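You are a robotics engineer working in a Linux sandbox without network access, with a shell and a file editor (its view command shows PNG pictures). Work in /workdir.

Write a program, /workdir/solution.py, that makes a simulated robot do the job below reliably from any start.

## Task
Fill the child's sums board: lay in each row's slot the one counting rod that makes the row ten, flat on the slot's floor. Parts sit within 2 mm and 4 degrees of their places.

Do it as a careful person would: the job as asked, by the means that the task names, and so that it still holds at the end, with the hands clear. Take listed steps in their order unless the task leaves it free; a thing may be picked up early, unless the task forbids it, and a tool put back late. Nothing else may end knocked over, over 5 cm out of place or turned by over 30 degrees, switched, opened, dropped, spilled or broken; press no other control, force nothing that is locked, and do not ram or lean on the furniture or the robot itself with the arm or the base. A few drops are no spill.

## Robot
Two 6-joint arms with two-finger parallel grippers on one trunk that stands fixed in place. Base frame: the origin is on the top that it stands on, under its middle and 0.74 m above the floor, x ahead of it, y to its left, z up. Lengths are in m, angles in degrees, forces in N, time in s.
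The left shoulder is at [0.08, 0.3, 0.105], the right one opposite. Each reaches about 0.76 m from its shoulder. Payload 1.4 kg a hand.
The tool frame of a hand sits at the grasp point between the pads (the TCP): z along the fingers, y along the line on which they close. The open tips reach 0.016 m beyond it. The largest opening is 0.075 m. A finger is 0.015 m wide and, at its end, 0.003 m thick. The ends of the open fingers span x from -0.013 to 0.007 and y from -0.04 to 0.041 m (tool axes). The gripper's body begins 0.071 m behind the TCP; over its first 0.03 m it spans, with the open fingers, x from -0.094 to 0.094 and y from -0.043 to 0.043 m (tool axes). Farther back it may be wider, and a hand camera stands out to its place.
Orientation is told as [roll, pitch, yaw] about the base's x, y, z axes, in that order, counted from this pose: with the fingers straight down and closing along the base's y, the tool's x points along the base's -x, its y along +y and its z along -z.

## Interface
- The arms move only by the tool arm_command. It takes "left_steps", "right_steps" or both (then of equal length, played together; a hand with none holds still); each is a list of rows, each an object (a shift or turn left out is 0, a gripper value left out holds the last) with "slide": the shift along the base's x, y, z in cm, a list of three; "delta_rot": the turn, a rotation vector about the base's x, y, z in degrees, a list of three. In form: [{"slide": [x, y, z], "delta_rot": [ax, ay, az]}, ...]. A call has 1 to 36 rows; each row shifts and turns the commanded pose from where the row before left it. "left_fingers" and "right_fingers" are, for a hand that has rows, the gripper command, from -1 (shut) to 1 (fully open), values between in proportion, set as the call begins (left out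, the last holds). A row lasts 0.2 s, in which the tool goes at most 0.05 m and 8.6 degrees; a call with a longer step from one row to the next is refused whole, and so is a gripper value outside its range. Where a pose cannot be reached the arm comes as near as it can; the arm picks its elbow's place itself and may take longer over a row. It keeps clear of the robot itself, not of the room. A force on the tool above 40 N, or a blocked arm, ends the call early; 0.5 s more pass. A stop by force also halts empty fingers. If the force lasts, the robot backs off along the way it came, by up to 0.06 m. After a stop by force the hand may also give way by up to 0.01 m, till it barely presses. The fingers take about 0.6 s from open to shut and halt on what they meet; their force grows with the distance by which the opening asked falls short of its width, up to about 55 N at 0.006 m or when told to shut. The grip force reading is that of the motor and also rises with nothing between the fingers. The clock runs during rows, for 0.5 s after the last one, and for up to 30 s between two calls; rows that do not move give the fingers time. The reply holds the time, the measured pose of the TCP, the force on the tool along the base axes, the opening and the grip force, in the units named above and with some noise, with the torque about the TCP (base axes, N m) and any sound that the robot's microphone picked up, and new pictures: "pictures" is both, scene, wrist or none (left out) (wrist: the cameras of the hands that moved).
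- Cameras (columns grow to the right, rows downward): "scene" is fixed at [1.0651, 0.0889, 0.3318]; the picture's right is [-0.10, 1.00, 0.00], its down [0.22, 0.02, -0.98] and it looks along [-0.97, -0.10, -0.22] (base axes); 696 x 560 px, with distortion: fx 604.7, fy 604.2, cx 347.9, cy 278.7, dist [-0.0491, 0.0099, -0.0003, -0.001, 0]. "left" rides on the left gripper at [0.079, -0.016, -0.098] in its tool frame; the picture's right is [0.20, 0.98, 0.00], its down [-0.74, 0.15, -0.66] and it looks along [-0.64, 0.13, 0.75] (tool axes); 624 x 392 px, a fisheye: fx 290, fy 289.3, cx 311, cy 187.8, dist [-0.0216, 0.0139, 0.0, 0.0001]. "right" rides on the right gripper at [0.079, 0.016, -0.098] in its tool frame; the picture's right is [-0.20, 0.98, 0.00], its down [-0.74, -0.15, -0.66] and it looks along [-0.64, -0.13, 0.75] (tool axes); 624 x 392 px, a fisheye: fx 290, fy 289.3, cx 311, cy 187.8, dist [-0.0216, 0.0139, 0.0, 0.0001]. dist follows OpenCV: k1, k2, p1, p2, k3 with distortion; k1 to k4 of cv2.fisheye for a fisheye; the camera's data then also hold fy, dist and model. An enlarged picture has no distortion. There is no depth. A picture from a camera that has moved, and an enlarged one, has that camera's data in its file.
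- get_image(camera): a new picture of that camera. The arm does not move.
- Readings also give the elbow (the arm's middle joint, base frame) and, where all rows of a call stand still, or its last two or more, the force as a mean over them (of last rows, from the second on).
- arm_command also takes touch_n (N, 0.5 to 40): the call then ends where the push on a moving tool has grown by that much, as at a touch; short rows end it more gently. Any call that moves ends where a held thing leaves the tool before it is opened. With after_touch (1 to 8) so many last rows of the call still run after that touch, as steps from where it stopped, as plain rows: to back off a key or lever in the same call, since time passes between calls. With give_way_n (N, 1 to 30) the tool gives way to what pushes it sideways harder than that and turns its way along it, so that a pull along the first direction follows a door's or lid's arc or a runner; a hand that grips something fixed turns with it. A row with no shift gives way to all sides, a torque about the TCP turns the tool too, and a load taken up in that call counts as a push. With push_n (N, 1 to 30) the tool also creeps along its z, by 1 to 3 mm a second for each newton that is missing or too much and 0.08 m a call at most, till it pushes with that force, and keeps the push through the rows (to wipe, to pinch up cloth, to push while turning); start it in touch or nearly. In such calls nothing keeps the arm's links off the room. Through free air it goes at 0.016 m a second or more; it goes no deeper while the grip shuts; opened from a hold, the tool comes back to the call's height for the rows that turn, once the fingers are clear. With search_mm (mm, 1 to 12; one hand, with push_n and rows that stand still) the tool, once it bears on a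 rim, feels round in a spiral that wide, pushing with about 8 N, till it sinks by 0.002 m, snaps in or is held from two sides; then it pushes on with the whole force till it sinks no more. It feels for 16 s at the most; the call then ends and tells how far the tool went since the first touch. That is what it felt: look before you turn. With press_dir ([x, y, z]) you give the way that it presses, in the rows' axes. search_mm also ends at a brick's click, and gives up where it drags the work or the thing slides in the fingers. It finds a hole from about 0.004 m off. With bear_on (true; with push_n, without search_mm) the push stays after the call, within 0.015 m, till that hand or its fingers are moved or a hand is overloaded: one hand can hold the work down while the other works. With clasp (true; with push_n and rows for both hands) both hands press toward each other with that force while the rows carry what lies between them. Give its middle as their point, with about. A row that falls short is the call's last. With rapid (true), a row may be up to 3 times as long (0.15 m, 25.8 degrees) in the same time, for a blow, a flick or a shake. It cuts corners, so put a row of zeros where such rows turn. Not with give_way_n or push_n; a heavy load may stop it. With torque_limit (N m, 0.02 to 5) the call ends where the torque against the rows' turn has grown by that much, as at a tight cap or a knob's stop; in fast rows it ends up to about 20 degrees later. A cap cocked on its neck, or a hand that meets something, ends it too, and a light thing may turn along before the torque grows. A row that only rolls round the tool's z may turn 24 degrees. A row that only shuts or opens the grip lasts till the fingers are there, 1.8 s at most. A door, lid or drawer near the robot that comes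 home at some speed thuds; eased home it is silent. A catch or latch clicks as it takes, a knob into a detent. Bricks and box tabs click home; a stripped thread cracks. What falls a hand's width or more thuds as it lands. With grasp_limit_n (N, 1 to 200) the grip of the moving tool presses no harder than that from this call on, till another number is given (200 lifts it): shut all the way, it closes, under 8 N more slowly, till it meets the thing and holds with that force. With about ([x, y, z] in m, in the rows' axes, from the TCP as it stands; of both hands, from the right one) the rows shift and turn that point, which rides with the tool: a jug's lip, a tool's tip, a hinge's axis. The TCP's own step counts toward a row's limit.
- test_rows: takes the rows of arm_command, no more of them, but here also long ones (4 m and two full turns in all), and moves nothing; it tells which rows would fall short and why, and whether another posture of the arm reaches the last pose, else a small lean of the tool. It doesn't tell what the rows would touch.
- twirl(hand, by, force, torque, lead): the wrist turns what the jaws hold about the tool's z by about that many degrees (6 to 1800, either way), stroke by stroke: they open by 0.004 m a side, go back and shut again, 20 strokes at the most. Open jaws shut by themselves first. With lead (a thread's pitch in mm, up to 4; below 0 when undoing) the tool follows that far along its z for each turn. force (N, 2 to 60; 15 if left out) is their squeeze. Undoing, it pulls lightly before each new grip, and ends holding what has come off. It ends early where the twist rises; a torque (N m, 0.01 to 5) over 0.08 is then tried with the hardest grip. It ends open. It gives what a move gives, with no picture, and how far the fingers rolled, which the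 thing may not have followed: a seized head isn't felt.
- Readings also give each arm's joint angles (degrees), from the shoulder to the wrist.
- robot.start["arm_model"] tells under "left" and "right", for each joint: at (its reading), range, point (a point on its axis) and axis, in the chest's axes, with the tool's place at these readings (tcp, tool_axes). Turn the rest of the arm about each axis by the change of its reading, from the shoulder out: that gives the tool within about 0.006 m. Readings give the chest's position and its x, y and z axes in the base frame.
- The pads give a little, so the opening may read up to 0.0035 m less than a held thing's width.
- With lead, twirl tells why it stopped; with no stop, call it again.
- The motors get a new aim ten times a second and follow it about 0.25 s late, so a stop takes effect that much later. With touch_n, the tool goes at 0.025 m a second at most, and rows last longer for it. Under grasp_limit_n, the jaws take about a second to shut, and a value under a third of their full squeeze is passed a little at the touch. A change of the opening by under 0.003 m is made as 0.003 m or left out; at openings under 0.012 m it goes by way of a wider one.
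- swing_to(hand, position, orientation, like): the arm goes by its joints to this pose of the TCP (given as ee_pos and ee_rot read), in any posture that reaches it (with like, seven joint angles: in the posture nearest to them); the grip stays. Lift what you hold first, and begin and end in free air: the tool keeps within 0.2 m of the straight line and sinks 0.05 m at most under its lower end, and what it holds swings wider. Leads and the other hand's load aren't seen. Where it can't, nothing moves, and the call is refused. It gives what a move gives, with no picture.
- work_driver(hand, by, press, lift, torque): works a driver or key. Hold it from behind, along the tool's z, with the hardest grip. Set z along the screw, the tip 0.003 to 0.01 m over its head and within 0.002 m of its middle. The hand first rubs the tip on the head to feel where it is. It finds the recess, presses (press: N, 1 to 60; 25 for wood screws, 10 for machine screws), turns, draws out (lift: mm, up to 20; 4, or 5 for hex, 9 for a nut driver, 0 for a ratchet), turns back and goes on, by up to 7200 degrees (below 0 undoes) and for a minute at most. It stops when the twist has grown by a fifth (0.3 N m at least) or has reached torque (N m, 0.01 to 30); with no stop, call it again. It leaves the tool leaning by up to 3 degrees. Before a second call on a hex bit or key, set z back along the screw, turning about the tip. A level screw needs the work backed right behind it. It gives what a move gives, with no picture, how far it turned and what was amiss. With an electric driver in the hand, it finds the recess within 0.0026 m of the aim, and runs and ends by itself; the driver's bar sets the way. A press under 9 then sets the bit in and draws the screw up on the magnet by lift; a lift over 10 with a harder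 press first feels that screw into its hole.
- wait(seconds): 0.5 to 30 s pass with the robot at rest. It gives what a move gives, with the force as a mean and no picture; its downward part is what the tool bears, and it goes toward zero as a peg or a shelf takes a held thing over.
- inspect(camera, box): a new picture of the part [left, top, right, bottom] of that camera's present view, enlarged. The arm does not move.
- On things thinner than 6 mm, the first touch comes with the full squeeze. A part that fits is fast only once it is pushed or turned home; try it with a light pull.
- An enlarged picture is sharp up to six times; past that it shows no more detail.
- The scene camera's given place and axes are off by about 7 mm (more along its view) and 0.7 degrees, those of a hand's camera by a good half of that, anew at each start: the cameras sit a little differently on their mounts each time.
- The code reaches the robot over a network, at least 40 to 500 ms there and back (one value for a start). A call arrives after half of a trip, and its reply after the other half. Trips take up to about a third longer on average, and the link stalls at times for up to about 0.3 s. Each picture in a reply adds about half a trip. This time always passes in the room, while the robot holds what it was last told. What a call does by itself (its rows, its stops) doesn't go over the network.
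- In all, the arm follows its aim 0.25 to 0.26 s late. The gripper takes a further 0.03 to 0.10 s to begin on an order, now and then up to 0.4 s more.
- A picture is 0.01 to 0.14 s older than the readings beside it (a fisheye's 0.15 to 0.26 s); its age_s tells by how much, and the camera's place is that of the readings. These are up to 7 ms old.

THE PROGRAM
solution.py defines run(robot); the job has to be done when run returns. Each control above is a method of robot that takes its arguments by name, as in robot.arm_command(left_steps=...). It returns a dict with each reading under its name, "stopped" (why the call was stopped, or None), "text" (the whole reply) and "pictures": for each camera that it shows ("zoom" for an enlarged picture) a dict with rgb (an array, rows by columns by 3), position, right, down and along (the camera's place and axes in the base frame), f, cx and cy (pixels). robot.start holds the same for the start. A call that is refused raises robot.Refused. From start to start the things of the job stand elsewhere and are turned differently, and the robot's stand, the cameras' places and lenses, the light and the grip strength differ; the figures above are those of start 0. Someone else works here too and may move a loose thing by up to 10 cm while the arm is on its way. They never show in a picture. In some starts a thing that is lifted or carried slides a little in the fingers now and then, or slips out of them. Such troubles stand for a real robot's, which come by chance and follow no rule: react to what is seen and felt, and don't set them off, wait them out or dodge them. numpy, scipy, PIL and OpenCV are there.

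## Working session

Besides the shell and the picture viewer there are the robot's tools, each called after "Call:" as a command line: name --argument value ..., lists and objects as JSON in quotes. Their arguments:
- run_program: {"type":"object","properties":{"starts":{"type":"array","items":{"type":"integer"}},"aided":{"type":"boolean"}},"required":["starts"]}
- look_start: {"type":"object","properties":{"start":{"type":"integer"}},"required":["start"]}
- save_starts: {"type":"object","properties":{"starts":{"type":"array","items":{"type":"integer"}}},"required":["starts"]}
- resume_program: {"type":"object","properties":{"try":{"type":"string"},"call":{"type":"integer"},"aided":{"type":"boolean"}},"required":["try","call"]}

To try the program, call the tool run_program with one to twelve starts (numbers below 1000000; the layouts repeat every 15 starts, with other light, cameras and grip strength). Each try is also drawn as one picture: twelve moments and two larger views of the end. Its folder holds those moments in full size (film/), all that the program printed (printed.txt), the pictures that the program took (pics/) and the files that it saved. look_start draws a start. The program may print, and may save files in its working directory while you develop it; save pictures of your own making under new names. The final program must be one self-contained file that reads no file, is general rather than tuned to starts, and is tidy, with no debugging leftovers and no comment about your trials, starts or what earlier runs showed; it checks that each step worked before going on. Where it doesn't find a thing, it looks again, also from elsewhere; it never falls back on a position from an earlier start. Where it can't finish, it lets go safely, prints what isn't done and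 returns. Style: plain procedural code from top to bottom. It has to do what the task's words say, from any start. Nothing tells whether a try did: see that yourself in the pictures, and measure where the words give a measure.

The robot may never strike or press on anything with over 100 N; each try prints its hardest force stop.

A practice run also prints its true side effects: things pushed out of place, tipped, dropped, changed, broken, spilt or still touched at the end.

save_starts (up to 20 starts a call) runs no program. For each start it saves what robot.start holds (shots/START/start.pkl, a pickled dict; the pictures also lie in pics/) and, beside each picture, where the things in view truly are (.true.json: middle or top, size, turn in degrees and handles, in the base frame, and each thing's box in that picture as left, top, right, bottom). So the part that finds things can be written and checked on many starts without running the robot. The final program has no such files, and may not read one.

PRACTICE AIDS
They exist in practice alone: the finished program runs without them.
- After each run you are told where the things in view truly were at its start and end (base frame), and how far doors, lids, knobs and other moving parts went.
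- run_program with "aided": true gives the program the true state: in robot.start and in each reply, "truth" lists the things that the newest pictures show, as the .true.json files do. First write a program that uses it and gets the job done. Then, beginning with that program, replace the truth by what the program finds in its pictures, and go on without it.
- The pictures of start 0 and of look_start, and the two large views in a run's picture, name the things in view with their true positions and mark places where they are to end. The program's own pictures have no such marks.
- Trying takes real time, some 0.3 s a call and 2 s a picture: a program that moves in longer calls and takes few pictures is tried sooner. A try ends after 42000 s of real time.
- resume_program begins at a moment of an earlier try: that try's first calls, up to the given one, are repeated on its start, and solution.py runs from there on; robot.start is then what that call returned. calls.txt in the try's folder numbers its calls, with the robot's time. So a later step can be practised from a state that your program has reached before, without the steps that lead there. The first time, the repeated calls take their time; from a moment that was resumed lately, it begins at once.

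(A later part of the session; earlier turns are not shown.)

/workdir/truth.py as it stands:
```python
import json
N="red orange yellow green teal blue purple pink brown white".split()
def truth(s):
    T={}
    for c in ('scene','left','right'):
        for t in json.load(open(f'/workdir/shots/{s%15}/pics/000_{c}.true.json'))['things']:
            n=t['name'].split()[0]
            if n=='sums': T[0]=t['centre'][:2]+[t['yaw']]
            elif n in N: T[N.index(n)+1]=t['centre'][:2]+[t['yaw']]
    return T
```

```bash
cd /workdir && cat src/c1_view.py src/c2_board.py
```

```text
# ---------------------------------------------------------------- pictures

def project(lens, points):
    """Pixels of points that are given in a camera's axes."""
    x, y, z = np.moveaxis(np.asarray(points, float), -1, 0)
    radius = np.maximum(np.hypot(x, y), 1e-12)
    k = lens["dist"]
    if lens["model"] == "fisheye":
        angle = np.arctan2(radius, z)
        scale = angle * np.polyval([k[3], k[2], k[1], k[0], 1], angle ** 2) / radius
    else:
        slope = np.minimum(radius / np.maximum(z, 1e-6), 1.5)
        scale = slope * np.polyval([k[4], k[1], k[0], 1], slope ** 2) / radius
    return np.stack([lens["f"] * x * scale + lens["cx"], lens["fy"] * y * scale + lens["cy"]], -1)


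def rays(lens, pixels):
    """Directions of pixels in a camera's axes."""
    flat = (np.asarray(pixels, float) - (lens["cx"], lens["cy"])) / (lens["f"], lens["fy"])
    radius = np.maximum(np.linalg.norm(flat, axis=-1, keepdims=True), 1e-9)
    angles = np.linspace(0, 1.5 if lens["model"] == "fisheye" else 0.9, 200)
    table = project(lens, np.c_[np.sin(angles), 0 * angles, np.cos(angles)])[:, 0]
    angle = np.interp(radius, (table - lens["cx"]) / lens["f"], angles)
    return np.concatenate([flat / radius * np.sin(angle), np.cos(angle)], -1)


def on_plane(view, pixels, height):
    """Where the rays of pixels meet a level plane."""
    direction = rays(view.lens, pixels) @ view.camera[:3, :3].T
    return view.camera[:3, 3] + direction * (height - view.camera[2, 3]) / np.minimum(direction[..., 2:], -1e-3)


def camera_pose(picture):
    axes = np.array([picture["right"], picture["down"], picture["along"]]).T
    return pose(Rotation.from_matrix(axes).as_matrix(), picture["position"])


def chroma(rgb):
    """Red and blue against green, as logarithms: a colour apart from its brightness."""
    logs = np.log(np.maximum(rgb, 0) + 6)
    return np.stack([logs[..., 0] - logs[..., 1], logs[..., 2] - logs[..., 1]], -1)


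def without_cast(rgb):
    """The picture with its commonest near-grey colour made grey."""
    sample = cv2.resize(rgb, None, fx=0.25, fy=0.25, interpolation=cv2.INTER_AREA).reshape(-1, 3)
    tints = chroma(sample[(sample.min(1) > 35) & (sample.max(1) < 245)])
    cast = np.zeros(2)
    for spread in (0.3, 0.2, 0.12):
        near = tints[np.linalg.norm(tints - cast, axis=1) < spread]
        if len(near) > 50:
            cast = np.median(near, axis=0)
    return (rgb * np.exp([-cast[0], 0, -cast[1]])).astype(np.float32)


def hand_mask(lens, mount, opening):
    """The pixels of a hand's camera that its own fingers and gripper cover."""
    mask = np.zeros(lens["rgb"].shape[:2], np.uint8)
    parts = [[(x, side * (opening / 2 + y), z) for x, y, z in part] for side in (-1, 1) for part in FINGER_PARTS]
    for part in parts + [GRIPPER_BODY]:
        corners = apply(inverse(mount), part)
        shares = np.linspace(0, 1, 5)[:, None, None, None]
        dense = (corners[:, None] * shares + corners[None] * (1 - shares)).reshape(-1, 3)
        cv2.fillConvexPoly(mask, cv2.convexHull(np.round(project(lens, dense)).astype(np.int32)), 1)
    return cv2.dilate(mask, np.ones((5, 5), np.uint8)) > 0


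def make_view(picture, arm=None):
    """A picture with its lens, the best guess of its camera's pose and the pixels that show the room."""
    rgb = without_cast(picture["rgb"])
    rows, columns = np.indices(rgb.shape[:2])
    clear = np.hypot(columns - picture["cx"], rows - picture["cy"]) < (
        295 if picture["model"] == "fisheye" else np.inf)
    clear[:2], clear[-2:], clear[:, :2], clear[:, -2:] = False, False, False, False
    view = Record(rgb=rgb, lens=picture, arm=arm, clear=clear, camera=camera_pose(picture))
    if arm is not None:
        view.q = arm.q.copy()
        view.camera = true_tool(arm, arm.q) @ true_mount(arm)
        view.clear &= ~hand_mask(picture, true_mount(arm), arm.opening)
    return view


def sample(image, pixels):
    """The picture's values at an array of rows by columns of pixel places."""
    pixels = pixels.astype(np.float32)
    return cv2.remap(image, pixels[..., 0], pixels[..., 1], cv2.INTER_LINEAR)


def is_clear(view, pixels):
    height, width = view.clear.shape
    place = np.round(pixels).astype(int)
    return view.clear[place[..., 1].clip(0, height - 1), place[..., 0].clip(0, width - 1)]


def hidden_by(boxes, eye, points):
    """Which points lie behind one of the boxes (pose and half sizes), as seen from the eye."""
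    hidden = np.zeros(len(points), bool)
    for box, half in boxes:
        start = apply(inverse(box), eye)
        way = apply(inverse(box), points) - start + 1e-12
        near, far = (-half - start) / way, (half - start) / way
        enter, leave = np.minimum(near, far).max(1), np.maximum(near, far).min(1)
        hidden |= (enter < leave) & (enter < 0.995) & (leave > 0)
    return hidden


def top_view(view, frame, half, step):
    """The picture redrawn on the frame's xy plane, rows along y, and which of its cells are seen."""
    x, y = np.meshgrid(np.arange(-half[0], half[0] + step / 2, step), np.arange(-half[1], half[1] + step / 2, step))
    pixels = project(view.lens, apply(inverse(view.camera) @ frame, np.stack([x, y, 0 * x], -1)))
    return sample(cv2.GaussianBlur(view.rgb, (0, 0), 0.8), pixels), is_clear(view, pixels)


# ---------------------------------------------------------------- fitting edges

def edge_points(start, end, inward, spacing, inset=0.0015):
    """Points along an edge, each as place, direction of the edge and direction to its inner side."""
    start, end = np.array(start, float), np.array(end, float)
    length = np.linalg.norm(end - start)
    along = (end - start) / length
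    return [np.r_[start + along * s, along, inward]
            for s in np.linspace(inset, length - inset, max(3, int(length / spacing)))]


def find_edges(view, thing, edges, span, contrast):
    """Search across each edge point of a thing for the strongest step of the expected kind.

    `contrast` turns the colours outside and inside of each place into a score. Returns the pixels
    found, the edges' normals in the picture, the scores, and which points could be seen at all.
    """
    seen_from = inverse(view.camera) @ thing
    middle, ahead, inner = (project(view.lens, apply(seen_from, edges[:, :3] + 1e-4 * way))
                            for way in (0, edges[:, 3:6], edges[:, 6:9]))
    normal = (ahead - middle)[:, ::-1] * (1, -1)
    normal /= np.linalg.norm(normal, axis=1, keepdims=True) + 1e-12
    pixels_per_metre = ((inner - middle) * normal).sum(1) / 1e-4
    normal *= np.sign(pixels_per_metre)[:, None]
    distance = np.linalg.norm(apply(seen_from, edges[:, :3]), axis=1)
    reach = np.clip(span * view.lens["f"] / distance, 2, 24)
    offsets = np.arange(-np.ceil(reach.max()) - 2, np.ceil(reach.max()) + 2.1, 0.5)
    places = middle[:, None] + normal[:, None] * offsets[None, :, None]
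    sideways = normal[:, None, ::-1] * (0.7, -0.7)
    profile = (sample(view.rgb, places + sideways) + sample(view.rgb, places - sideways)) / 2
    outside, inside = (profile[:, :-8] + profile[:, 1:-7]) / 2, (profile[:, 8:] + profile[:, 7:-1]) / 2
    clear = is_clear(view, places)
    offsets = offsets[4:-4]
    score = contrast(outside, inside) * (clear[:, :-8] & clear[:, 8:]) * (np.abs(offsets) <= reach[:, None])
    index = np.arange(len(edges))
    best = np.argmax(score * (1 - 0.3 * (offsets / reach[:, None]) ** 2), axis=1)

    # The edge's fine place is the middle of the colour change around the best step.
    change = (inside - outside)[index, best]
    window = best[:, None] + np.arange(9)
    slope = np.maximum(np.diff((profile[index[:, None], window] * change[:, None]).sum(2), axis=1), 0) ** 2
    shift = offsets[best] + (slope * (np.arange(8) - 3.5) * 0.5).sum(1) / (slope.sum(1) + 1e-9)
    visible = is_clear(view, middle - 2 * normal) & is_clear(view, middle + 2 * normal)
    return middle + normal * shift[:, None], normal, score[index, best], visible


def fit_pose(view, thing, points, pixels, normals, prior, spread, tolerance):
    """The thing's pose that brings its edge points onto the pixels, each point's miss, and the
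    pose's covariance. `spread` tells how far it may lie from the prior, in degrees and metres along
    its own axes."""
    to_camera = inverse(view.camera) @ prior

    def misses(x):
        moved = to_camera @ pose(x[:3], x[3:])
        return ((project(view.lens, apply(moved, points)) - pixels) * normals).sum(1)

    x = six_numbers(inverse(prior) @ thing)
    steps = np.diag([0.01] * 3 + [1e-5] * 3)
    for _ in range(5):
        miss = misses(x)
        slopes = np.array([(misses(x + step) - miss) / step.sum() for step in steps]).T
        scale = max(tolerance, 1.5 * np.median(np.abs(miss)))
        weight = 1 / (1 + (miss / scale) ** 2) ** 2 / (3 * scale) ** 2
        matrix = slopes.T * weight @ slopes + np.diag(1 / np.square(spread))
        x = x - np.linalg.solve(matrix, slopes.T * weight @ miss + x / np.square(spread))
    return prior @ pose(x[:3], x[3:]), misses(x), np.linalg.inv(matrix)


def fit_fingers(arm, picture):
    """Correct the camera's place on the hand by where the picture shows the fully open fingers."""
    view = make_view(picture)
    view.camera = arm.mount
    edges = np.array([point for side in (-1, 1) for a, b, inward in FINGER_LINES for point in edge_points(
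        *[(x, side * (arm.opening / 2 + y), z) for x, y, z in (a, b)], np.multiply(inward, (1, side, 1)), 0.0015, 0)])

    def contrast(outside, inside):
        return np.log((outside.mean(-1) + 10) / (inside.mean(-1) + 10)) * (np.ptp(inside, axis=-1) < 30)

    hand = np.eye(4)
    for span in (0.008, 0.005, 0.003, 0.002, 0.001):
        pixels, normals, score, _ = find_edges(view, hand, edges, span, contrast)
        good = score > 0.2
        if good.mean() < 0.6:
            return
        hand, miss, _ = fit_pose(view, hand, edges[good, :3], pixels[good], normals[good], np.eye(4),
                                 [0.1] * 3 + [0.004] * 3, max(0.5, 500 * span))
    if (np.abs(miss) < 0.7).sum() > 0.68 * len(edges):
        arm.finger_fits.append(apply(inverse(hand), arm.mount[:3, 3]))
        arm.mount = pose(arm.mount[:3, :3], np.median(arm.finger_fits, axis=0))


# ---------------------------------------------------------------- seeing the board

def board_edges():
    """Edge points of the board. Their last figure is a slot's size, 0 for a square, -1 for the rim."""
    def frame(x0, x1, y0, y1, z, kind, spacing):
        sides = (((x0, y0), (x1, y0), (0, 1)), ((x0, y1), (x1, y1), (0, -1)),
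                 ((x0, y0), (x0, y1), (1, 0)), ((x1, y0), (x1, y1), (-1, 0)))
        return [np.r_[point, kind] for a, b, inward in sides
                for point in edge_points(a + (z,), b + (z,), inward + (0,), spacing, 0.003)]

    edges = frame(-BOARD_HALF[0], BOARD_HALF[0], -BOARD_HALF[1], BOARD_HALF[1], BOARD_TOP, -1, 0.006)
    for size in NAMES:
        y, half = (5.5 - size) * ROW_PITCH, UNIT / 2 + SLOT_PLAY
        edges += frame(SLOT_END - size * UNIT - SLOT_PLAY, SLOT_END + SLOT_PLAY, y - half, y + half, BOARD_TOP, size, 0.004)
        for x in FIRST_SQUARE + np.arange(10 - size) * UNIT:
            edges += frame(x - SQUARE_HALF, x + SQUARE_HALF, y - SQUARE_HALF, y + SQUARE_HALF, SQUARE_TOP, 0, 0.005)
    return np.array(edges)


BOARD_EDGES = board_edges()


def warmth(rgb):
    """How far a colour lies toward wood's (about 0.7) and from the squares' blue (about -0.5)."""
    return np.log((np.maximum(rgb[..., 0], 0) + 6) / (np.maximum(rgb[..., 2], 0) + 6))


def fit_board(view, board, rods, spans):
    """Fit the board, tilt and height included, to its edges. Returns its pose and covariance, the
    share of the visible edge points that agree with it, and a score; or None."""
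    prior, eye = board, view.camera[:3, 3]
    places = apply(board, BOARD_EDGES[:, :3])
    sight = apply(inverse(board), eye) - BOARD_EDGES[:, :3]
    distance = np.linalg.norm(sight, axis=1)
    usable = (is_clear(view, project(view.lens, apply(inverse(view.camera), places))) & (sight[:, 2] > 0.22 * distance)
              & ~hidden_by([(rod, rod_half(k) + 0.002) for k, rod in rods.items()], eye, places)
              & ((BOARD_EDGES[:, 9] >= 0) | ((sight * BOARD_EDGES[:, 6:9]).sum(1) > 0)))
    # The narrow gaps between the squares of a row show only from near by.
    gap = 0.0034 * view.lens["f"] / distance * np.hypot(sight[:, 1], sight[:, 2]) / distance
    usable &= (BOARD_EDGES[:, 9] != 0) | (np.abs(BOARD_EDGES[:, 4]) < 0.5) | (gap > 2.5)
    edges = BOARD_EDGES[usable]
    kind = edges[:, 9:10]

    def contrast(outside, inside):
        out, inn = warmth(outside), warmth(inside)
        darker = np.log((outside[..., 1] + 6) / (inside[..., 1] + 6))
        square = (out - inn) * (out > 0.1) * (inn < 0.1) * (inside[..., 2] > 0.9 * outside[..., 2])
        return np.where(kind == 0, square, np.where(kind > 0, 1.5 * darker * (out > 0.35) * (inn > 0.3),
                                                    1.2 * (inn - out) * (inn > 0.35) * (out < 0.35)))

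    if len(edges) < 80:
        return None
    for span in spans:
        pixels, normals, score, visible = find_edges(view, board, edges, span, contrast)
        good = visible & (score > 0.3)
        if good.sum() < 60:
            return None
        board, miss, doubt = fit_pose(view, board, edges[good, :3], pixels[good], normals[good], prior,
                                      [5, 5, 5, 0.03, 0.03, 0.03], max(0.5, 500 * span))
    good[good] = np.abs(miss) < 0.8
    weight = np.where(np.abs(edges[:, 4]) > 0.5, 3.0, 1.0) * visible
    share = weight[good].sum() / weight.sum()
    return Record(pose=board, doubt=doubt, share=share, score=share ** 2 * weight[good].sum())


def board_pattern(x, y):
    """The board's warmth and its slots' darkness at places in its frame."""
    size = np.clip(np.round(5.5 - y / ROW_PITCH), 1, 10)
    across = np.abs(y - (5.5 - size) * ROW_PITCH)
    in_row = (x < SLOT_END) & (x > SLOT_END - 10 * UNIT)
    slot = in_row & (across < UNIT / 2) & (x > SLOT_END - size * UNIT)
    square = in_row & ~slot & (across < SQUARE_HALF) & (np.abs(wrap(x - FIRST_SQUARE, UNIT)) < SQUARE_HALF)
    wood = (np.abs(x) < BOARD_HALF[0]) & (np.abs(y) < BOARD_HALF[1])
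    return np.dstack([0.7 * wood - 1.1 * square, 0.7 * slot]).astype(np.float32)


def board_candidates(view, around, reach, angles, count):
    """Poses near a given one at which the board's pattern matches the picture best."""
    step, half = 0.004, 0.224
    rgb, seen = top_view(view, raised(around, BOARD_TOP), (half + reach, half + reach), step)
    warm = np.clip(warmth(rgb), -0.5, 0.7)
    bright = np.log(rgb[..., 1] + 6)
    dark = np.clip(ndimage.grey_closing(bright, size=(7, 7)) - bright, 0, 0.7) * (warm > 0.35)
    shown = (np.dstack([warm, dark]) * seen[..., None]).astype(np.float32)
    x, y = np.meshgrid(*[np.arange(-half, half + step / 2, step)] * 2)
    found = []
    for angle in angles:
        c, s = np.cos(np.radians(angle)), np.sin(np.radians(angle))
        u, v = c * x + s * y, c * y - s * x
        inside = ((np.abs(u) < BOARD_HALF[0] + 0.012) & (np.abs(v) < BOARD_HALF[1] + 0.012)).astype(np.float32)
        pattern = cv2.GaussianBlur(board_pattern(u, v), (0, 0), 0.8)
        score = (2 * cv2.matchTemplate(shown, pattern, cv2.TM_CCORR)
                 - 0.7 * cv2.matchTemplate(seen.astype(np.float32), (pattern ** 2).sum(2), cv2.TM_CCORR)
                 - 0.3 * cv2.matchTemplate((shown ** 2).sum(2), inside, cv2.TM_CCORR))
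        for row, column in np.argwhere((score == ndimage.maximum_filter(score, 5)) & (score > 0.8 * score.max())):
            found.append((score[row, column], column * step - reach, row * step - reach, angle))
    chosen = []
    for _, x, y, angle in sorted(found, reverse=True):
        if len(chosen) < count and all(np.hypot(x - a, y - b) > 0.012 or abs(angle - c) > 8 for a, b, c in chosen):
            chosen.append((x, y, angle))
    return [around @ flat_pose(*place) for place in chosen]


def see_board(view, expected, rods, search):
    """The fit of the board to this picture, or None. Without an expected pose it is sought all over
    the table, and with `search` also near that pose."""
    spans = (0.005, 0.003, 0.002, 0.001)
    if expected is None:
        guesses = board_candidates(view, flat_pose(0.28, 0, 0), 0.44, range(0, 360, 5), 5)
    else:
        guesses = [expected] + (board_candidates(view, expected, 0.12, range(-32, 33, 4), 5) if search else [])
    fits = [fit_board(view, guess, rods, (0.007,) * search + spans) for guess in guesses]
    return max((fit for fit in fits if fit and fit.share > 0.62), key=lambda fit: fit.score, default=None)


# ---------------------------------------------------------------- calibrating on the board

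ARM_SPREAD = [2, 2, 1.5, 2.5, 2, 2.5, 3, 4, 5, 0.5, 0.5, 0.003, 0.003, 0.002, 0.4, 0.4, 0.4]
BOARD_SPREAD = [0.1, 0.1, 30]


def calibrate(job, view, fit):
    """One step of an iterated Kalman filter over both arms' errors and the board's place.

    Returns False, and changes nothing, where the picture does not agree with what is known.
    """
    seen = inverse(view.camera) @ fit.pose
    first = 17 * job.arms.index(view.arm)
    before = job.state.copy()

    def miss():
        camera = true_tool(view.arm, view.q) @ true_mount(view.arm)
        return six_numbers(inverse(flat_pose(*job.state[34:])) @ camera @ seen)

    for _ in range(3):
        now, slopes = miss(), np.zeros((6, 37))
        for i in [*range(first, first + 17), 34, 35, 36]:
            job.state[i] += 1e-4
            slopes[:, i] = (miss() - now) / 1e-4
            job.state[i] -= 1e-4
        joints = slopes[:, first:first + 6]
        noise = fit.doubt + 0.1 ** 2 * joints @ joints.T + np.diag(np.square([0.1] * 3 + [0.0004] * 3))
        expected = slopes @ job.doubt @ slopes.T + noise
        surprise = slopes @ (job.state - before) - now
        gain = job.doubt @ slopes.T @ np.linalg.inv(expected)
        job.state[:] = before + gain @ surprise
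    if surprise @ np.linalg.solve(expected, surprise) > 60:
        job.state[:] = before
        return False
    job.doubt -= gain @ expected @ gain.T
    job.board = flat_pose(*job.state[34:])
    moved = true_tool(view.arm, view.q) @ true_mount(view.arm) @ inverse(view.camera)
    view.camera, fit.pose = moved @ view.camera, moved @ fit.pose
    return True


def forget_board(job, guess):
    """Start the board's place anew from a rough pose."""
    job.state[34:] = guess[0, 3], guess[1, 3], heading(guess[:3, 0])
    job.doubt[34:], job.doubt[:, 34:] = 0, 0
    job.doubt[34:, 34:] = np.diag(np.square(BOARD_SPREAD))
    job.board = flat_pose(*job.state[34:])


def make_job(robot):
    state = np.zeros(37)
    arms = [make_arm(robot, "left", state[:17]), make_arm(robot, "right", state[17:34])]
    for arm in arms:
        arm.errors[6:11] = 1.0, 0.0, 9.0, 0.0, -0.6
        fit_fingers(arm, robot.start["pictures"][arm.name])
        arm.open_view = make_view(robot.start["pictures"][arm.name], arm)
    return Record(robot=robot, arms=arms, state=state, doubt=np.diag(np.square(ARM_SPREAD * 2 + BOARD_SPREAD)),
                  board=None, rods={}, done=set(),
                  posts=[(np.zeros(2), 0.015)] + [(arm.base, 0.04) for arm in arms])


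def board_in(job, view, rods, needed):
    """The board's pose as this picture shows it, or None. If it is needed and is not where it was,
    it is sought near by."""
    for search in (False, True)[:1 + needed]:
        fit = see_board(view, job.board, rods, search)
        if fit and calibrate(job, view, fit):
            return fit.pose
    if needed and fit and fit.score > 250:
        forget_board(job, fit.pose)
        if calibrate(job, view, fit):
            return fit.pose
    return None
```

```bash
cd /workdir && cat src/c3_rods.py src/d_plan.py src/e_find.py
```

```text
# ---------------------------------------------------------------- seeing the rods

def rod_half(size):
    return np.array([size, 1, 1]) * UNIT / 2


def tint_gap(rgb, tint):
    """How far colours lie from a tint. Shade makes a colour paler, so that counts for less."""
    away = chroma(rgb) - tint
    length = np.linalg.norm(tint)
    paler = np.clip(-(away @ tint) / length, 0, 0.3 * length)
    return np.linalg.norm(away + 0.7 * paler[..., None] * tint / length, axis=-1)


def tint_map(rgb):
    """For each colour the size of the rod that it suits best; over ten for wood and squares."""
    tints = np.array(list(TINTS.values()) + OTHER_TINTS)
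    return np.argmin([tint_gap(rgb, tint) for tint in tints], axis=0) + 1


def rod_edges(size, eye):
    """Points on the edges that a rod shows to an eye. Their last figure is 1 on its outline."""
    half, axes, edges = rod_half(size) - 0.0001, np.eye(3), []
    for along in range(3):
        a, b = (along + 1) % 3, (along + 2) % 3
        for face, other in [(i * axes[a], j * axes[b]) for i in (-1, 1) for j in (-1, 1)]:
            corner = (face + other) * half
            sight = (eye - corner) / np.linalg.norm(eye - corner)
            if sight @ face < sight @ other:
                face, other = other, face
            if sight @ face > 0.2:
                edges += [np.r_[point, sight @ other <= 0.2] for point in edge_points(
                    corner - half * axes[along], corner + half * axes[along], -other,
                    0.0025 if along == 0 and size > 2 else 0.0012, 0.002)]
    return np.array(edges)


def fit_rod(view, size, guess, spread, others=(), board=None, spans=(0.004, 0.0025, 0.0012)):
    """Fit a rod to its edges. Returns its pose, the share of the visible edge points that agree,
    the number of its ends that were seen, and a score; or None where the picture denies it."""
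    rod, eye, tint = guess, view.camera[:3, 3], np.array(TINTS[size])

    def contrast(outside, inside):
        gap = tint_gap(inside, tint)
        step = np.log((inside.sum(-1) + 18) / (outside.sum(-1) + 18))
        step = np.maximum(step, -0.5 * step).clip(0, 0.6)
        return (edges[:, 9:10] * (tint_gap(outside, tint) - gap) + step) * np.exp(-(gap / 0.35) ** 4)

    for span in spans:
        edges = rod_edges(size, apply(inverse(rod), eye))
        places = apply(rod, edges[:, :3])
        usable = ~hidden_by(others, eye, places) & is_clear(view, project(view.lens, apply(inverse(view.camera), places)))
        if board is not None:
            usable &= apply(inverse(board), places)[:, 2] > BOARD_TOP + 0.001
        edges = edges[usable]
        if len(edges) < 14:
            return None
        pixels, normals, score, visible = find_edges(view, rod, edges, span, contrast)
        good = visible & (score > 0.09)
        if good.sum() < 14:
            return None
        rod, miss, _ = fit_pose(view, rod, edges[good, :3], pixels[good], normals[good], guess, spread,
                                max(1.0, 600 * span))
    good[good] = np.abs(miss) < np.where(np.abs(edges[good, 3]) < 0.5, 2.0, 1.3)
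    weight = visible * np.where(edges[:, 9] > 0, 1.0, 0.4)
    across = (np.abs(edges[:, 3]) < 0.5) & (np.abs(edges[:, 3:6] @ rod[2, :3]) < 0.7)
    ends = [across & (side * edges[:, 0] > 0) for side in (-1, 1)]
    end_shares = [good[end].sum() / min(visible[end].sum(), 12) for end in ends if visible[end].sum() >= 5]
    share = weight[good].sum() / weight.sum()
    if share < 0.55 or min(end_shares, default=0) < 0.5 or colour_share(view, size, rod, others) < 0.55:
        return None
    return Record(pose=rod, share=share, ends=len(end_shares), score=share ** 3 * weight[good].sum())


def colour_share(view, size, rod, others):
    """How much of the face that a rod would turn upward shows the rod's colour."""
    half, up = rod_half(size), np.argmax(np.abs(rod[2, :3]))
    points = np.array(np.meshgrid(np.linspace(-0.9, 0.9, 3 * size + 3), (-0.65, 0.65), (-0.65, 0.65))).reshape(3, -1).T
    points[:, up] = np.sign(rod[2, up])
    places = apply(rod, points * half)
    pixels = project(view.lens, apply(inverse(view.camera), places))
    seen = is_clear(view, pixels) & ~hidden_by(others, view.camera[:3, 3], places)
    return np.mean(tint_map(sample(view.rgb, pixels[None, seen])) == size) if seen.sum() > 3 else 0.0


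def rod_guesses(view, size, around, reach, floor):
    """Rough poses of patches of the rod's colour that lie within reach of a place, on a level floor.

    Seen on the planes of its top and of its foot, a rod's outline overlaps in its footprint.
    """
    step, mask = 0.002, True
    for height in (UNIT,) if size == 10 else (UNIT, 0.002):
        rgb, seen = top_view(view, flat_pose(*around, 0, floor + height), (reach, reach), step)
        mask = mask & seen & (tint_gap(rgb, np.array(TINTS[size])) < (0.12 if size > 8 else 0.3))
        mask[mask] = tint_map(rgb[mask]) == size
    if size == 10:
        whiteness = ndimage.gaussian_filter(np.log(rgb[..., 1] + 6) / 0.3 + warmth(rgb) / 0.06, 0.8)
        grey = table = mask
        for _ in range(3):
            level = cv2.blur(whiteness * table, (35, 35)) / (cv2.blur(table.astype(np.float32), (35, 35)) + 1e-3)
            mask, table = grey & (whiteness > level + 1.0), grey & (np.abs(whiteness - level + 0.4) < 1.2)
    mask = ndimage.binary_opening(ndimage.binary_closing(mask, np.ones((6, 6))), iterations=2)
    labels, count = ndimage.label(mask)
    guesses, length = [], size * UNIT
    for label in np.argsort(-np.bincount(labels.ravel())[1:])[:6] + 1:
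        cells = np.argwhere(labels == label)[:, ::-1].astype(np.float32)
        middle, sides, angle = cv2.minAreaRect(cells)
        long, short = (max(sides) + 1) * step, (min(sides) + 1) * step
        if not (0.3 * length < long < length + 0.03 and 0.008 < short < 0.036):
            continue
        guess = flat_pose(*(np.array(middle) * step - reach + around), angle + 90 * (sides[1] > sides[0]), floor + UNIT / 2)
        spare = abs(length - long) / 2
        guesses += [guess @ pose(shift=(x, 0, 0)) for x in ((0,) if spare < 0.003 else (0, -spare, spare))]
        guesses += [guess @ pose((0, 0, turn)) for turn in (30, 60) if size == 1]
    return guesses


def turned_like(rod, like, size):
    """Of the poses in which a rod looks the same, the one that is turned most like another."""
    turns = [m for m in Rotation.create_group("O").as_matrix() if size == 1 or abs(m[0, 0]) > 0.5]
    return rod @ pose(max(turns, key=lambda m: np.trace(like[:3, :3].T @ rod[:3, :3] @ m)))


def known_rods(job, but=None):
    """The poses of the rods that lie loose or in their slots."""
    rods = {**job.rods, **{size: slot_pose(job.board, size) for size in job.done}}
    return {size: rod for size, rod in rods.items() if size != but}


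def see_loose_rod(job, view, size):
    """The best fit of a rod that lies on the table within this picture, or None."""
    expected = job.rods.get(size)
    others = [(rod, rod_half(k)) for k, rod in known_rods(job, size).items()]
    guesses = rod_guesses(view, size, view.camera[:2, 3], 0.33, 0) + [expected] * (expected is not None)
    fits = []
    for guess in guesses:
        x, y, _ = apply(inverse(job.board), guess[:3, 3])
        if abs(x) < 0.48 and -0.26 < y < 0.36 and (abs(x) > BOARD_HALF[0] or abs(y) > BOARD_HALF[1]):
            fits.append(fit_rod(view, size, guess, [0.5, 0.5, 15, 0.02, 0.02, 0.002], others))
    return max(filter(None, fits), key=lambda fit: fit.score, default=None)


# ---------------------------------------------------------------- choosing a grip

def slot_pose(board, size):
    """Where the rod of this size belongs."""
    return board @ pose(shift=(SLOT_END - size * UNIT / 2, (5.5 - size) * ROW_PITCH, SLOT_FLOOR + UNIT / 2))


def grip_pose(size, turn, pitch, reach):
    """The tool in a rod's frame, with the fingertips `reach` from the end nearest the camera."""
    tips = (size * UNIT / 2 - reach, 0, -0.0015 + 0.006 * abs(np.sin(np.radians(pitch))))
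    return (pose((0, 0, turn)) @ pose(np.diag([1.0, -1.0, -1.0]), tips) @ pose((0, pitch, 0))
            @ pose(shift=(0.002, 0, -TIP_REACH)))


def tipped_pose(board, size, choice, shift, roll, pitch):
    """The rod over its slot, with x toward the hand's camera, tipped by shares of the full angles so
    that one corner at that end is lowest. `shift` places that corner from the slot's own top corner:
    toward the end wall, toward the side wall, and up."""
    corner = rod_half(size) * (1, choice.side, -1)
    place = np.add(shift, (SLOT_PLAY, SLOT_PLAY, BOARD_TOP - SLOT_FLOOR)) * (1, choice.side, 1)
    turn = (-choice.side * roll * 12, pitch * (1 + 9 / size), 0)
    return slot_pose(board, size) @ pose((0, 0, choice.lay_turn)) @ pose(shift=place) @ turned_about(turn, corner)


def box_distance(box, half, points):
    """Distance of points from a box with this pose and these half sizes."""
    return np.linalg.norm(np.maximum(np.abs(apply(inverse(box), points)) - half, 0), axis=-1)


def finger_room(job, size, tool):
    """The least gap between the opened fingers and the board or another rod."""
    side = PICK_OPENING / 2
    outline = [(x, s * (side + thick), z) for s in (-1, 1)
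               for x, thick, z in ((0.006, 0.003, 0.016), (-0.008, 0.003, 0.016), (0.006, 0.0045, 0.006),
                                   (-0.005, 0.0045, 0.006), (-0.015, 0.0045, 0.006), (-0.023, 0.006, -0.004))]
    points = apply(tool, outline)
    gaps = [box_distance(rod, rod_half(k), points).min() for k, rod in known_rods(job, size).items()]
    gaps.append(box_distance(job.board, np.r_[BOARD_HALF, BOARD_TOP], points).min())
    return min(gaps)


def leaned(arm, tool, angle):
    """The pose tipped about the fingertips so that the wrist comes nearer to the arm's base."""
    tips = apply(tool, (0, 0, TIP_REACH))
    out = (tips[:2] - arm.base) / np.linalg.norm(tips[:2] - arm.base)
    return turned_about((angle * out[1], -angle * out[0], 0), tips) @ tool


def within_reach(arm, tool, most=30, q=None):
    """Joint angles for the pose, leaned by no more than it takes, and that lean; or None."""
    for angle in range(0, most + 1, 3):
        found = solve(arm, leaned(arm, tool, angle), q)
        if found is not None and joint_margin(arm, found) >= 5:
            return found, angle
        if found is not None and found[3] < arm.limits[3, 1] - 5:
            break
    return None, 0


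def strain(job, arm, tool, most_lean):
    """How awkward a pose is for an arm; infinite where it is out of reach."""
    if np.linalg.norm(tool[:2, 3] - arm.base) > 0.66:
        return np.inf
    q, lean = within_reach(arm, tool, most_lean)
    if q is None:
        return np.inf
    body = apply(tool, HAND_OUTLINE)
    room = min(np.linalg.norm(body[:, :2] - place, axis=1).min() - radius for place, radius in job.posts)
    outward = np.abs(apply(inverse(job.board), body)[:, 0]).max()
    cramped = max(0, 0.18 - np.linalg.norm(tool[:2, 3] - arm.base))
    return (lean + 200 * cramped + max(0, 14 - joint_margin(arm, q)) * 0.3 + max(0, 0.04 - room) * 150
            + max(0, outward - WORK_HALF_WIDTH) * 150)


def grip_choices(job, size):
    """All ways to take a rod and lay it in its slot, the best first."""
    rod, slot = job.rods[size], slot_pose(job.board, size)
    quarter = 90 if size == 1 else 180
    upright = wrap(heading(rod[:3, 0]) - heading(slot[:3, 0]), quarter) - wrap(
        heading(rod[:3, 0]) - heading(slot[:3, 0]))
    middle = min(size * UNIT / 2, MAX_REACH)
    reaches = [middle] + [r for r in (0.04, 0.025, 0.012) if middle - 0.006 > r > 0.15 * size * UNIT]
    choices = []
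    for arm in job.arms:
        for pitch in (0, -8, 8, -16, 16, -24, 24):
            ways, grip = [], grip_pose(size, 0, pitch, middle)
            for lay_turn in (0, 180):
                level = strain(job, arm, raised(slot @ pose((0, 0, lay_turn)) @ grip, 0.005), 0)
                for side in (-1, 1) if np.isfinite(level) else ():
                    way = Record(arm=arm, pitch=pitch, lay_turn=lay_turn, side=side)
                    way.cost = (level + strain(job, arm, tipped_pose(job.board, size, way, (0, 0, 0.02), 1, 1) @ grip, 0)) / 2
                    ways += [way] * bool(np.isfinite(way.cost))
            for turn in range(0, 360, quarter) if ways else ():
                for reach in reaches:
                    tool = rod @ grip_pose(size, turn, pitch, reach)
                    cost = strain(job, arm, tool, 9) + max(0, 0.006 - finger_room(job, size, tool)) * 2000
                    cost += abs(pitch) * 0.12 + (middle - reach) * 80
                    for way in ways:
                        turned = abs(wrap(turn - upright - way.lay_turn)) > 45
                        choices.append(Record(**{**vars(way), "cost": cost + way.cost + 3 * turned},
                                              turn=turn, reach=reach))
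    return sorted((c for c in choices if np.isfinite(c.cost)), key=lambda c: c.cost)


def can_do(arm, stations):
    """Ask the robot whether the arm gets through these joint angles in turn."""
    path, last = [], arm.q
    for q in stations:
        count = int(np.clip(np.abs(q - last).max() / 12, 1, 8))
        path += [last + (q - last) * (n + 1) / count for n in range(count)]
        last = q
    try:
        reply = arm.robot.test_rows(**{arm.name + "_steps": rows_along(arm, [chain(arm, q)[0] for q in path])})
    except arm.robot.Refused:
        return False
    return "short" not in reply["text"]


def choose_grip(job, size):
    """The best grip whose moves the robot says it can make, with the other arm out of the way."""
    refused = []
    for choice in grip_choices(job, size):
        arm, grip = choice.arm, grip_pose(size, 0, choice.pitch, choice.reach)
        taking = job.rods[size] @ pose((0, 0, choice.turn)) @ grip
        over, down = within_reach(arm, raised(taking, HOVER))[0], within_reach(arm, raised(taking, -0.003))[0]
        laying = [within_reach(arm, tipped_pose(job.board, size, choice, shift, tilt, tilt) @ grip)[0]
                  for shift, tilt in (((0, 0, 0.03), 1), ((0.005, 0.005, -0.008), 1), ((0, 0, -0.014), 0))]
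        stations = [over, down, over] + laying
        if any(q is None for q in stations):
            continue
        park(job, but=arm)
        if can_do(arm, stations):
            return choice
        refused.append(choice)
        if len(refused) > 40:
            break
    return None


# ---------------------------------------------------------------- looking round

def park(job, but=None):
    for arm in job.arms:
        if arm is not but and np.abs(arm.q - PARK).max() > 3:
            swing(arm, PARK)


def view_from(arm, reply):
    """The hand camera's view after a move, which is fetched anew where the move brought none."""
    if arm.name not in reply["pictures"]:
        reply = arm.robot.get_image(camera=arm.name)
    if len(arm.finger_fits) < 5 and arm.opening > FULL_OPENING - 0.001:
        fit_fingers(arm, reply["pictures"][arm.name])
    return make_view(reply["pictures"][arm.name], arm)


def look_from(job, arm, q):
    park(job, but=arm)
    return view_from(arm, swing(arm, q, FULL_OPENING, picture=True))


def find_board(job):
    """Look over the table with both hands and calibrate them on the board. Returns the views."""
    views, sightings = [], []
    for turns, stretch in (((0, 30, 60), 0), ((45, 15, -15), 25)):
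        for arm in job.arms:
            for turn in turns:
                views.append(look_from(job, arm, PARK + (turn, stretch, -stretch, 0, 0, 0)))
                sightings.append((views[-1], see_board(views[-1], None, {}, True)))
        sightings = sorted((s for s in sightings if s[1]), key=lambda s: -s[1].score)
        if sightings and sightings[0][1].score > 500:
            forget_board(job, sightings[0][1].pose)
            for view, fit in sightings:
                calibrate(job, view, fit)
            break
    for view in views:
        view.camera = true_tool(view.arm, view.q) @ true_mount(view.arm)
    return views


def sees(view, places):
    """Which places a view shows near enough to tell a rod."""
    local = apply(inverse(view.camera), places)
    pixels = project(view.lens, local)
    inside = [is_clear(view, pixels + step) for step in ((-15, -15), (15, -15), (0, 15))]
    return np.all(inside, axis=0) & (np.linalg.norm(local, axis=1) < 0.38)


def lookouts(job):
    """Postures for searching the table that keep the hand within the job's own area."""
    found = []
    for arm in job.arms:
        def outward(q):
            return np.abs(apply(inverse(job.board) @ true_tool(arm, q), HAND_OUTLINE)[:, :2]).max()

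        limit = max(WORK_HALF_WIDTH, outward(PARK) + 0.005)
        for turn in range(-75, 76, 15):
            for stretch, roll in ((0, 0), (25, 0), (0, -80), (0, 80)):
                q = PARK + (turn, stretch, -stretch, 0, 0, roll)
                if max(outward(q), outward(q * (1, 1, 1, 1, 1, 0.5))) < limit:
                    found.append((arm, q))
    return found


def find_rods(job, sizes, views=(), near=None):
    """Search the table until these rods are found, first where nothing has been looked at yet."""
    cells = apply(job.board, [(x, y, UNIT / 2) for x in np.arange(-0.42, 0.43, 0.03) for y in np.arange(-0.18, 0.25, 0.03)])
    interest = np.exp(-(np.linalg.norm(cells - (job.board if near is None else near)[:3, 3], axis=1)
                        / (0.4 if near is None else 0.14)) ** 2)
    options, scores, views = lookouts(job), {}, list(views)
    for _ in range(14):
        for view in views:
            interest[sees(view, cells)] *= 0.1
            for size in sizes:
                fit = see_loose_rod(job, view, size)
                if fit and fit.score > scores.get(size, 0):
                    job.rods[size], scores[size] = fit.pose, fit.score
        if len(scores) == len(sizes) or not options:
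            return

        def gain(option):
            arm, q = option
            view = Record(**{**vars(arm.open_view), "camera": true_tool(arm, q) @ arm.mount})
            return interest[sees(view, cells)].sum() / (1 + np.abs(q - arm.q).max() / 400)

        arm, q = options.pop(int(np.argmax([gain(option) for option in options])))
        park(job, but=arm)
        views = [look_from(job, arm, q)] if can_do(arm, [q]) else []
        for view in views:
            board_in(job, view, known_rods(job), False)
```

```bash
cd /workdir && cat src/f_job.py x_debug.py replay.py lib.py
```

```text
# ---------------------------------------------------------------- taking a rod

def holds_rod(arm):
    return UNIT - 0.0045 < arm.opening < UNIT + 0.003


def squared(held):
    """A rod's pose in the tool's frame once the pads have centred and squared it."""
    pitch = np.degrees(np.arctan2(held[2, 0], held[0, 0]))
    return pose((0, -pitch, 0), (held[0, 3], 0, held[2, 3])) @ pose(np.diag([1.0, -1.0, -1.0]))


def see_held_rod(view, size, held):
    """The rod's pose in the tool's frame as this picture shows it, or None."""
    tool = view.camera @ inverse(true_mount(view.arm))
    fit = fit_rod(view, size, tool @ held, [0.7, 1.5, 0.7, 0.004, 0.001, 0.0015])
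    if fit is None or fit.share < 0.8:
        slid = [tool @ turned_about((0, pitch, 0), (0, 0, 0.01)) @ held @ pose(shift=(x, 0, z))
                for pitch in (0, -6, 6) for x in (0, -0.005, 0.005) for z in (0, -0.004)]
        fits = [fit] + [fit_rod(view, size, guess, [0.7, 4, 0.7, 0.004, 0.001, 0.003]) for guess in slid]
        fit = max(filter(None, fits), key=lambda fit: fit.score, default=None)
    return None if fit is None else inverse(tool) @ fit.pose


def rise(arm, height=HOVER, opening=None, picture=False):
    q, _ = within_reach(arm, raised(true_tool(arm, arm.q), height), q=arm.q)
    target = raised(true_tool(arm, arm.q), height) if q is None else true_tool(arm, q)
    return glide(arm, target, 0.012, opening, picture)


def take_rod(job, size):
    """Pick a rod up. Returns the grip that was chosen, with the rod's pose in the hand; or None."""
    choice = choose_grip(job, size)
    if choice is None:
        return None
    arm, planned = choice.arm, job.rods[size]
    grip = grip_pose(size, choice.turn, choice.pitch, choice.reach)
    view = view_from(arm, swing(arm, within_reach(arm, raised(planned @ grip, HOVER))[0], PICK_OPENING, picture=True))
    board_in(job, view, known_rods(job), False)
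    fit = see_loose_rod(job, view, size)
    if fit is None:
        del job.rods[size]
        return None
    rod = job.rods[size] = turned_like(fit.pose, planned, size)
    moved = six_numbers(inverse(planned) @ rod)
    if np.abs(moved[:3]).max() > 10 or np.abs(moved[3:]).max() > 0.012:
        return None

    for _ in range(3):
        q, _ = within_reach(arm, rod @ grip, 12, arm.q)
        if q is None:
            break
        target = true_tool(arm, q)
        if true_tool(arm, arm.q)[2, 3] > target[2, 3] + 0.03:
            glide(arm, raised(target, 0.018))
        view = view_from(arm, glide(arm, target, 0.005, picture=True))
        fit = see_loose_rod(job, view, size)
        if fit is None:
            break
        rod = job.rods[size] = turned_like(fit.pose, planned, size)
        held = inverse(true_tool(arm, arm.q)) @ rod @ pose((0, 0, choice.turn))
        miss = apply(inverse(rod), true_tool(arm, arm.q)[:3, 3]) - apply(
            inverse(rod), leaned(arm, rod @ grip, within_reach(arm, rod @ grip, 12, arm.q)[1])[:3, 3])
        if np.abs(miss).max() > 0.008:
            break
        if np.all(np.abs(miss) < (0.004, 0.004, 0.0018)):
            set_fingers(arm, 0)
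            if not holds_rod(arm):
                set_fingers(arm, PICK_OPENING)
                break
            view = view_from(arm, rise(arm, picture=True))
            choice.held = see_held_rod(view, size, squared(held))
            choice.held = squared(held) if choice.held is None else choice.held
            choice.source = job.rods.pop(size)
            return choice
    rise(arm)
    return None


# ---------------------------------------------------------------- laying it in its slot

def lay_rod(job, size, choice):
    arm = choice.arm

    def tool_at(board, shift, roll=1, pitch=1):
        return tipped_pose(board, size, choice, shift, roll, pitch) @ inverse(choice.held)

    aim = np.array([-0.003, -0.003, 0.005])
    reply = swing(arm, within_reach(arm, tool_at(job.board, (-0.003, -0.003, 0.03)))[0], picture=True)
    for attempt in range(5):
        if not holds_rod(arm):
            return False
        view = view_from(arm, reply)
        held = see_held_rod(view, size, choice.held)
        choice.held = choice.held if held is None else held
        board = board_in(job, view, {**known_rods(job), size: true_tool(arm, arm.q) @ choice.held}, True)
        board = job.board if board is None else board
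        miss = six_numbers(inverse(tool_at(board, aim) @ choice.held) @ true_tool(arm, arm.q) @ choice.held)
        if np.all(np.abs(miss) < (3, 2, 0.8, 0.0015, 0.0015, 0.004)) or attempt == 4:
            break
        reply = glide(arm, tool_at(board, aim), 0.005, picture=True)
    arm.goal = arm.q.copy()
    for step in STEPS:
        bear(arm, [tool_at(board, np.array(step[:3]) / 1000, *step[3:])], picture=True)
    arm.goal = arm.q.copy()
    set_fingers(arm, 0.025)
    view = view_from(arm, rise(arm, picture=True))
    job.done.add(size)
    return True


STEPS = [(-3, -3, -4, 1, 1), (5, 5, -5, 1, 1), (5, 5, -5, 1, 0), (3, 3, -7, 0, 0), (0, 0, -12, 0, 0)]


def run(robot):
    job = make_job(robot)
    views = find_board(job)
    find_rods(job, list(NAMES), views)
    for size in sorted(NAMES, reverse=True):
        for attempt in range(3):
            if size not in job.rods:
                find_rods(job, [size])
            choice = take_rod(job, size) if size in job.rods else None
            if choice and lay_rod(job, size, choice):
                break
    park(job)


# ---- development logging
import pickle as _pk, traceback as _tb, sys as _sys
_LOG, _TXT = [], []
def _note(*a):
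    _TXT.append(' '.join(str(np.round(x, 1).tolist()) if isinstance(x, (np.ndarray, float)) else str(x) for x in a))
def _mm(m): return six_numbers(m) * [1, 1, 1, 1e3, 1e3, 1e3]
def _pack(r):
    r = dict(r); r['pictures'] = {k: dict(p, rgb=cv2.imencode('.png', p['rgb'])[1]) for k, p in r.get('pictures', {}).items()}
    return r
class _Spy:
    def __init__(s, robot): s._r = robot; s.start = robot.start; s.Refused = robot.Refused; _LOG.append(('start', {}, _pack(robot.start)))
    def __getattr__(s, n):
        def f(**k):
            try: r = getattr(s._r, n)(**k)
            except s.Refused as e:
                _note('REFUSED', n, str(e)[:200]); _LOG.append((n, k, None)); raise
            _LOG.append((n, k, _pack(r)))
            if r.get('stopped') or 'short' in r['text']: _note('  !!', len(_LOG) - 1, n, r.get('stopped'), [l for l in r['text'].split('\n') if 'short' in l][:1])
            return r
        return f
def _watch(name, show):
    f = globals()[name]
    def g(*a, **k):
        r = f(*a, **k)
        try: show(r, _sys._getframe(1).f_locals, *a, **k)
        except Exception as e: _note('watch', name, repr(e))
        return r
    globals()[name] = g
_J = []
_watch('make_job', lambda r, L, *a: _J.append(r))
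_watch('find_rods', lambda r, L, job, sizes, *a, **k: _note('find', len(_LOG) - 1, sizes, 'missing', [s for s in sizes if s not in job.rods], 'fingers', [len(a.finger_fits) for a in job.arms]))
_watch('choose_grip', lambda c, L, job, size: _note('ROD', size, len(_LOG) - 1, c and (c.arm.name, round(float(c.cost), 1), 'turn', c.turn, c.lay_turn, 'pitch', c.pitch, 'reach', c.reach, 'side', c.side)))
_watch('take_rod', lambda c, L, job, size: _note(' took', size, len(_LOG) - 1, c and (round(c.arm.opening * 1e3, 1), _mm(grip_pose(size, 0, c.pitch, c.reach) @ c.held).round(1).tolist())))
_watch('see_held_rod', lambda r, L, view, size, held: _note('  held', len(_LOG) - 1, None if r is None else _mm(inverse(held) @ r)))
_watch('board_in', lambda r, L, job, view, rods, needed: needed and r is None and _note('  NO BOARD', len(_LOG) - 1))
def _corner(L):
    c, size, arm = L['choice'], L['size'], L['choice'].arm
    m = inverse(tipped_pose(L['board'], size, c, (0, 0, 0), 0, 0)) @ true_tool(arm, arm.q) @ c.held
    k = rod_half(size) * (1, c.side, -1); f = k * (-1, 1, 1); t = turn_of(m)
    rep = _LOG[-1][2]
    return 'near', (apply(m, k) - k) * (1e3, c.side * 1e3, 1e3), 'far', ((apply(m, f) - f) * (1e3, c.side * 1e3, 1e3))[1:], 'roll,pitch', np.array([-c.side * t[0], t[1]]), 'F', np.array(rep[arm.name + '_force'])
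_watch('glide', lambda r, L, arm, *a, **k: (_LOG[-1][1].update(_res=arm.q - arm.goal, _push=arm.push.copy(), _lag=arm.lag.copy()), 'board' in L and _note('  glide', len(_LOG) - 1, *_corner(L))))
_watch('bear', lambda r, L, *a, **k: _note('  bear', len(_LOG) - 1, *_corner(L)))
_run = run
def run(robot):
    try: _run(_Spy(robot))
    except Exception: _note(_tb.format_exc()); print('CRASH', _tb.format_exc()[-600:])
    if '_OFFLINE' not in globals():
        _pk.dump(_LOG, open('log.pkl', 'wb')); open('notes.txt', 'w').write('\n'.join(_TXT) + '\n')
import pickle,glob,cv2,numpy as np,copy,sys
def unpack(r):
    r=dict(r);r['pictures']={k:dict(p,rgb=cv2.imdecode(p['rgb'],1)) for k,p in r['pictures'].items()};return r
class Stop(BaseException): pass
class Fake:
    class Refused(Exception): pass
    def __init__(s,L,upto): s.L=L;s.i=0;s.start=unpack(L[0][2]);s.upto=upto
    def __getattr__(s,n):
        def f(**k):
            s.i+=1
            if s.i>=len(s.L) or s.i>s.upto: raise Stop
            if s.L[s.i][0]!=n: print('DIVERGED',s.i,n,s.L[s.i][0]);raise Stop
            if s.L[s.i][2] is None: raise s.Refused('x')
            return unpack(s.L[s.i][2])
        return f
def replay(d,names=(),upto=1e9):
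    """returns namespace and captured calls [(name,call,args,result,locals)] of the run's own solution"""
    d=sorted(glob.glob(f'/workdir/runs/{d}'))[-1];G={'_OFFLINE':1};exec(open(d+'/solution.py').read(),G);C=[]
    def snap(x):
        R=G['Record']
        if isinstance(x,R): return R(**{k:(None if k in('robot','open_view') else v if k in('rgb','clear','lens') else snap(v)) for k,v in vars(x).items()})
        if isinstance(x,(list,tuple)): return type(x)(snap(v) for v in x)
        if isinstance(x,dict): return {k:snap(v) for k,v in x.items()}
        return copy.copy(x) if isinstance(x,(np.ndarray,set)) else x
    for n in names: G['_watch'](n,lambda r,L,*a,n=n,**k:C.append((n,len(G['_LOG'])-1,snap(a),snap(r))))
    L=pickle.load(open(d+'/log.pkl','rb'))
    try: G['run'](Fake(L,upto))
    except Stop: pass
    return G,C,L
if __name__=='__main__':
    G,C,L=replay(sys.argv[1],sys.argv[2].split(','));pickle.dump(C,open(f'cap_{sys.argv[1]}.pkl','wb'));print(len(C))
import glob,pickle,time,sys
from truth import truth
from sheet import sheet
exec(''.join(open(f).read() for f in sorted(glob.glob('/workdir/src/*.py'))))
np.set_printoptions(precision=2,suppress=True,linewidth=200)
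def start_of(s):
    return Record(start=pickle.load(open(f'/workdir/shots/{s}/start.pkl','rb')))
def outline(im,view,M,half,col=(255,0,255),k=1):
    import itertools
    C=np.array(list(itertools.product((-1,1),repeat=3)))
    for i in range(8):
        for j in range(i):
            if abs(C[i]-C[j]).sum()==2:
                P=np.linspace(C[i],C[j],12)*half
                cv2.polylines(im,[np.round(((project(view.lens,apply(inverse(view.camera)@M,P))+.5)*k-.5)*8).astype(np.int32)],False,col,1,cv2.LINE_AA,3)
def u8(v): return np.clip(v.rgb*110/np.median(v.rgb[v.clear]),0,255).astype(np.uint8)
```

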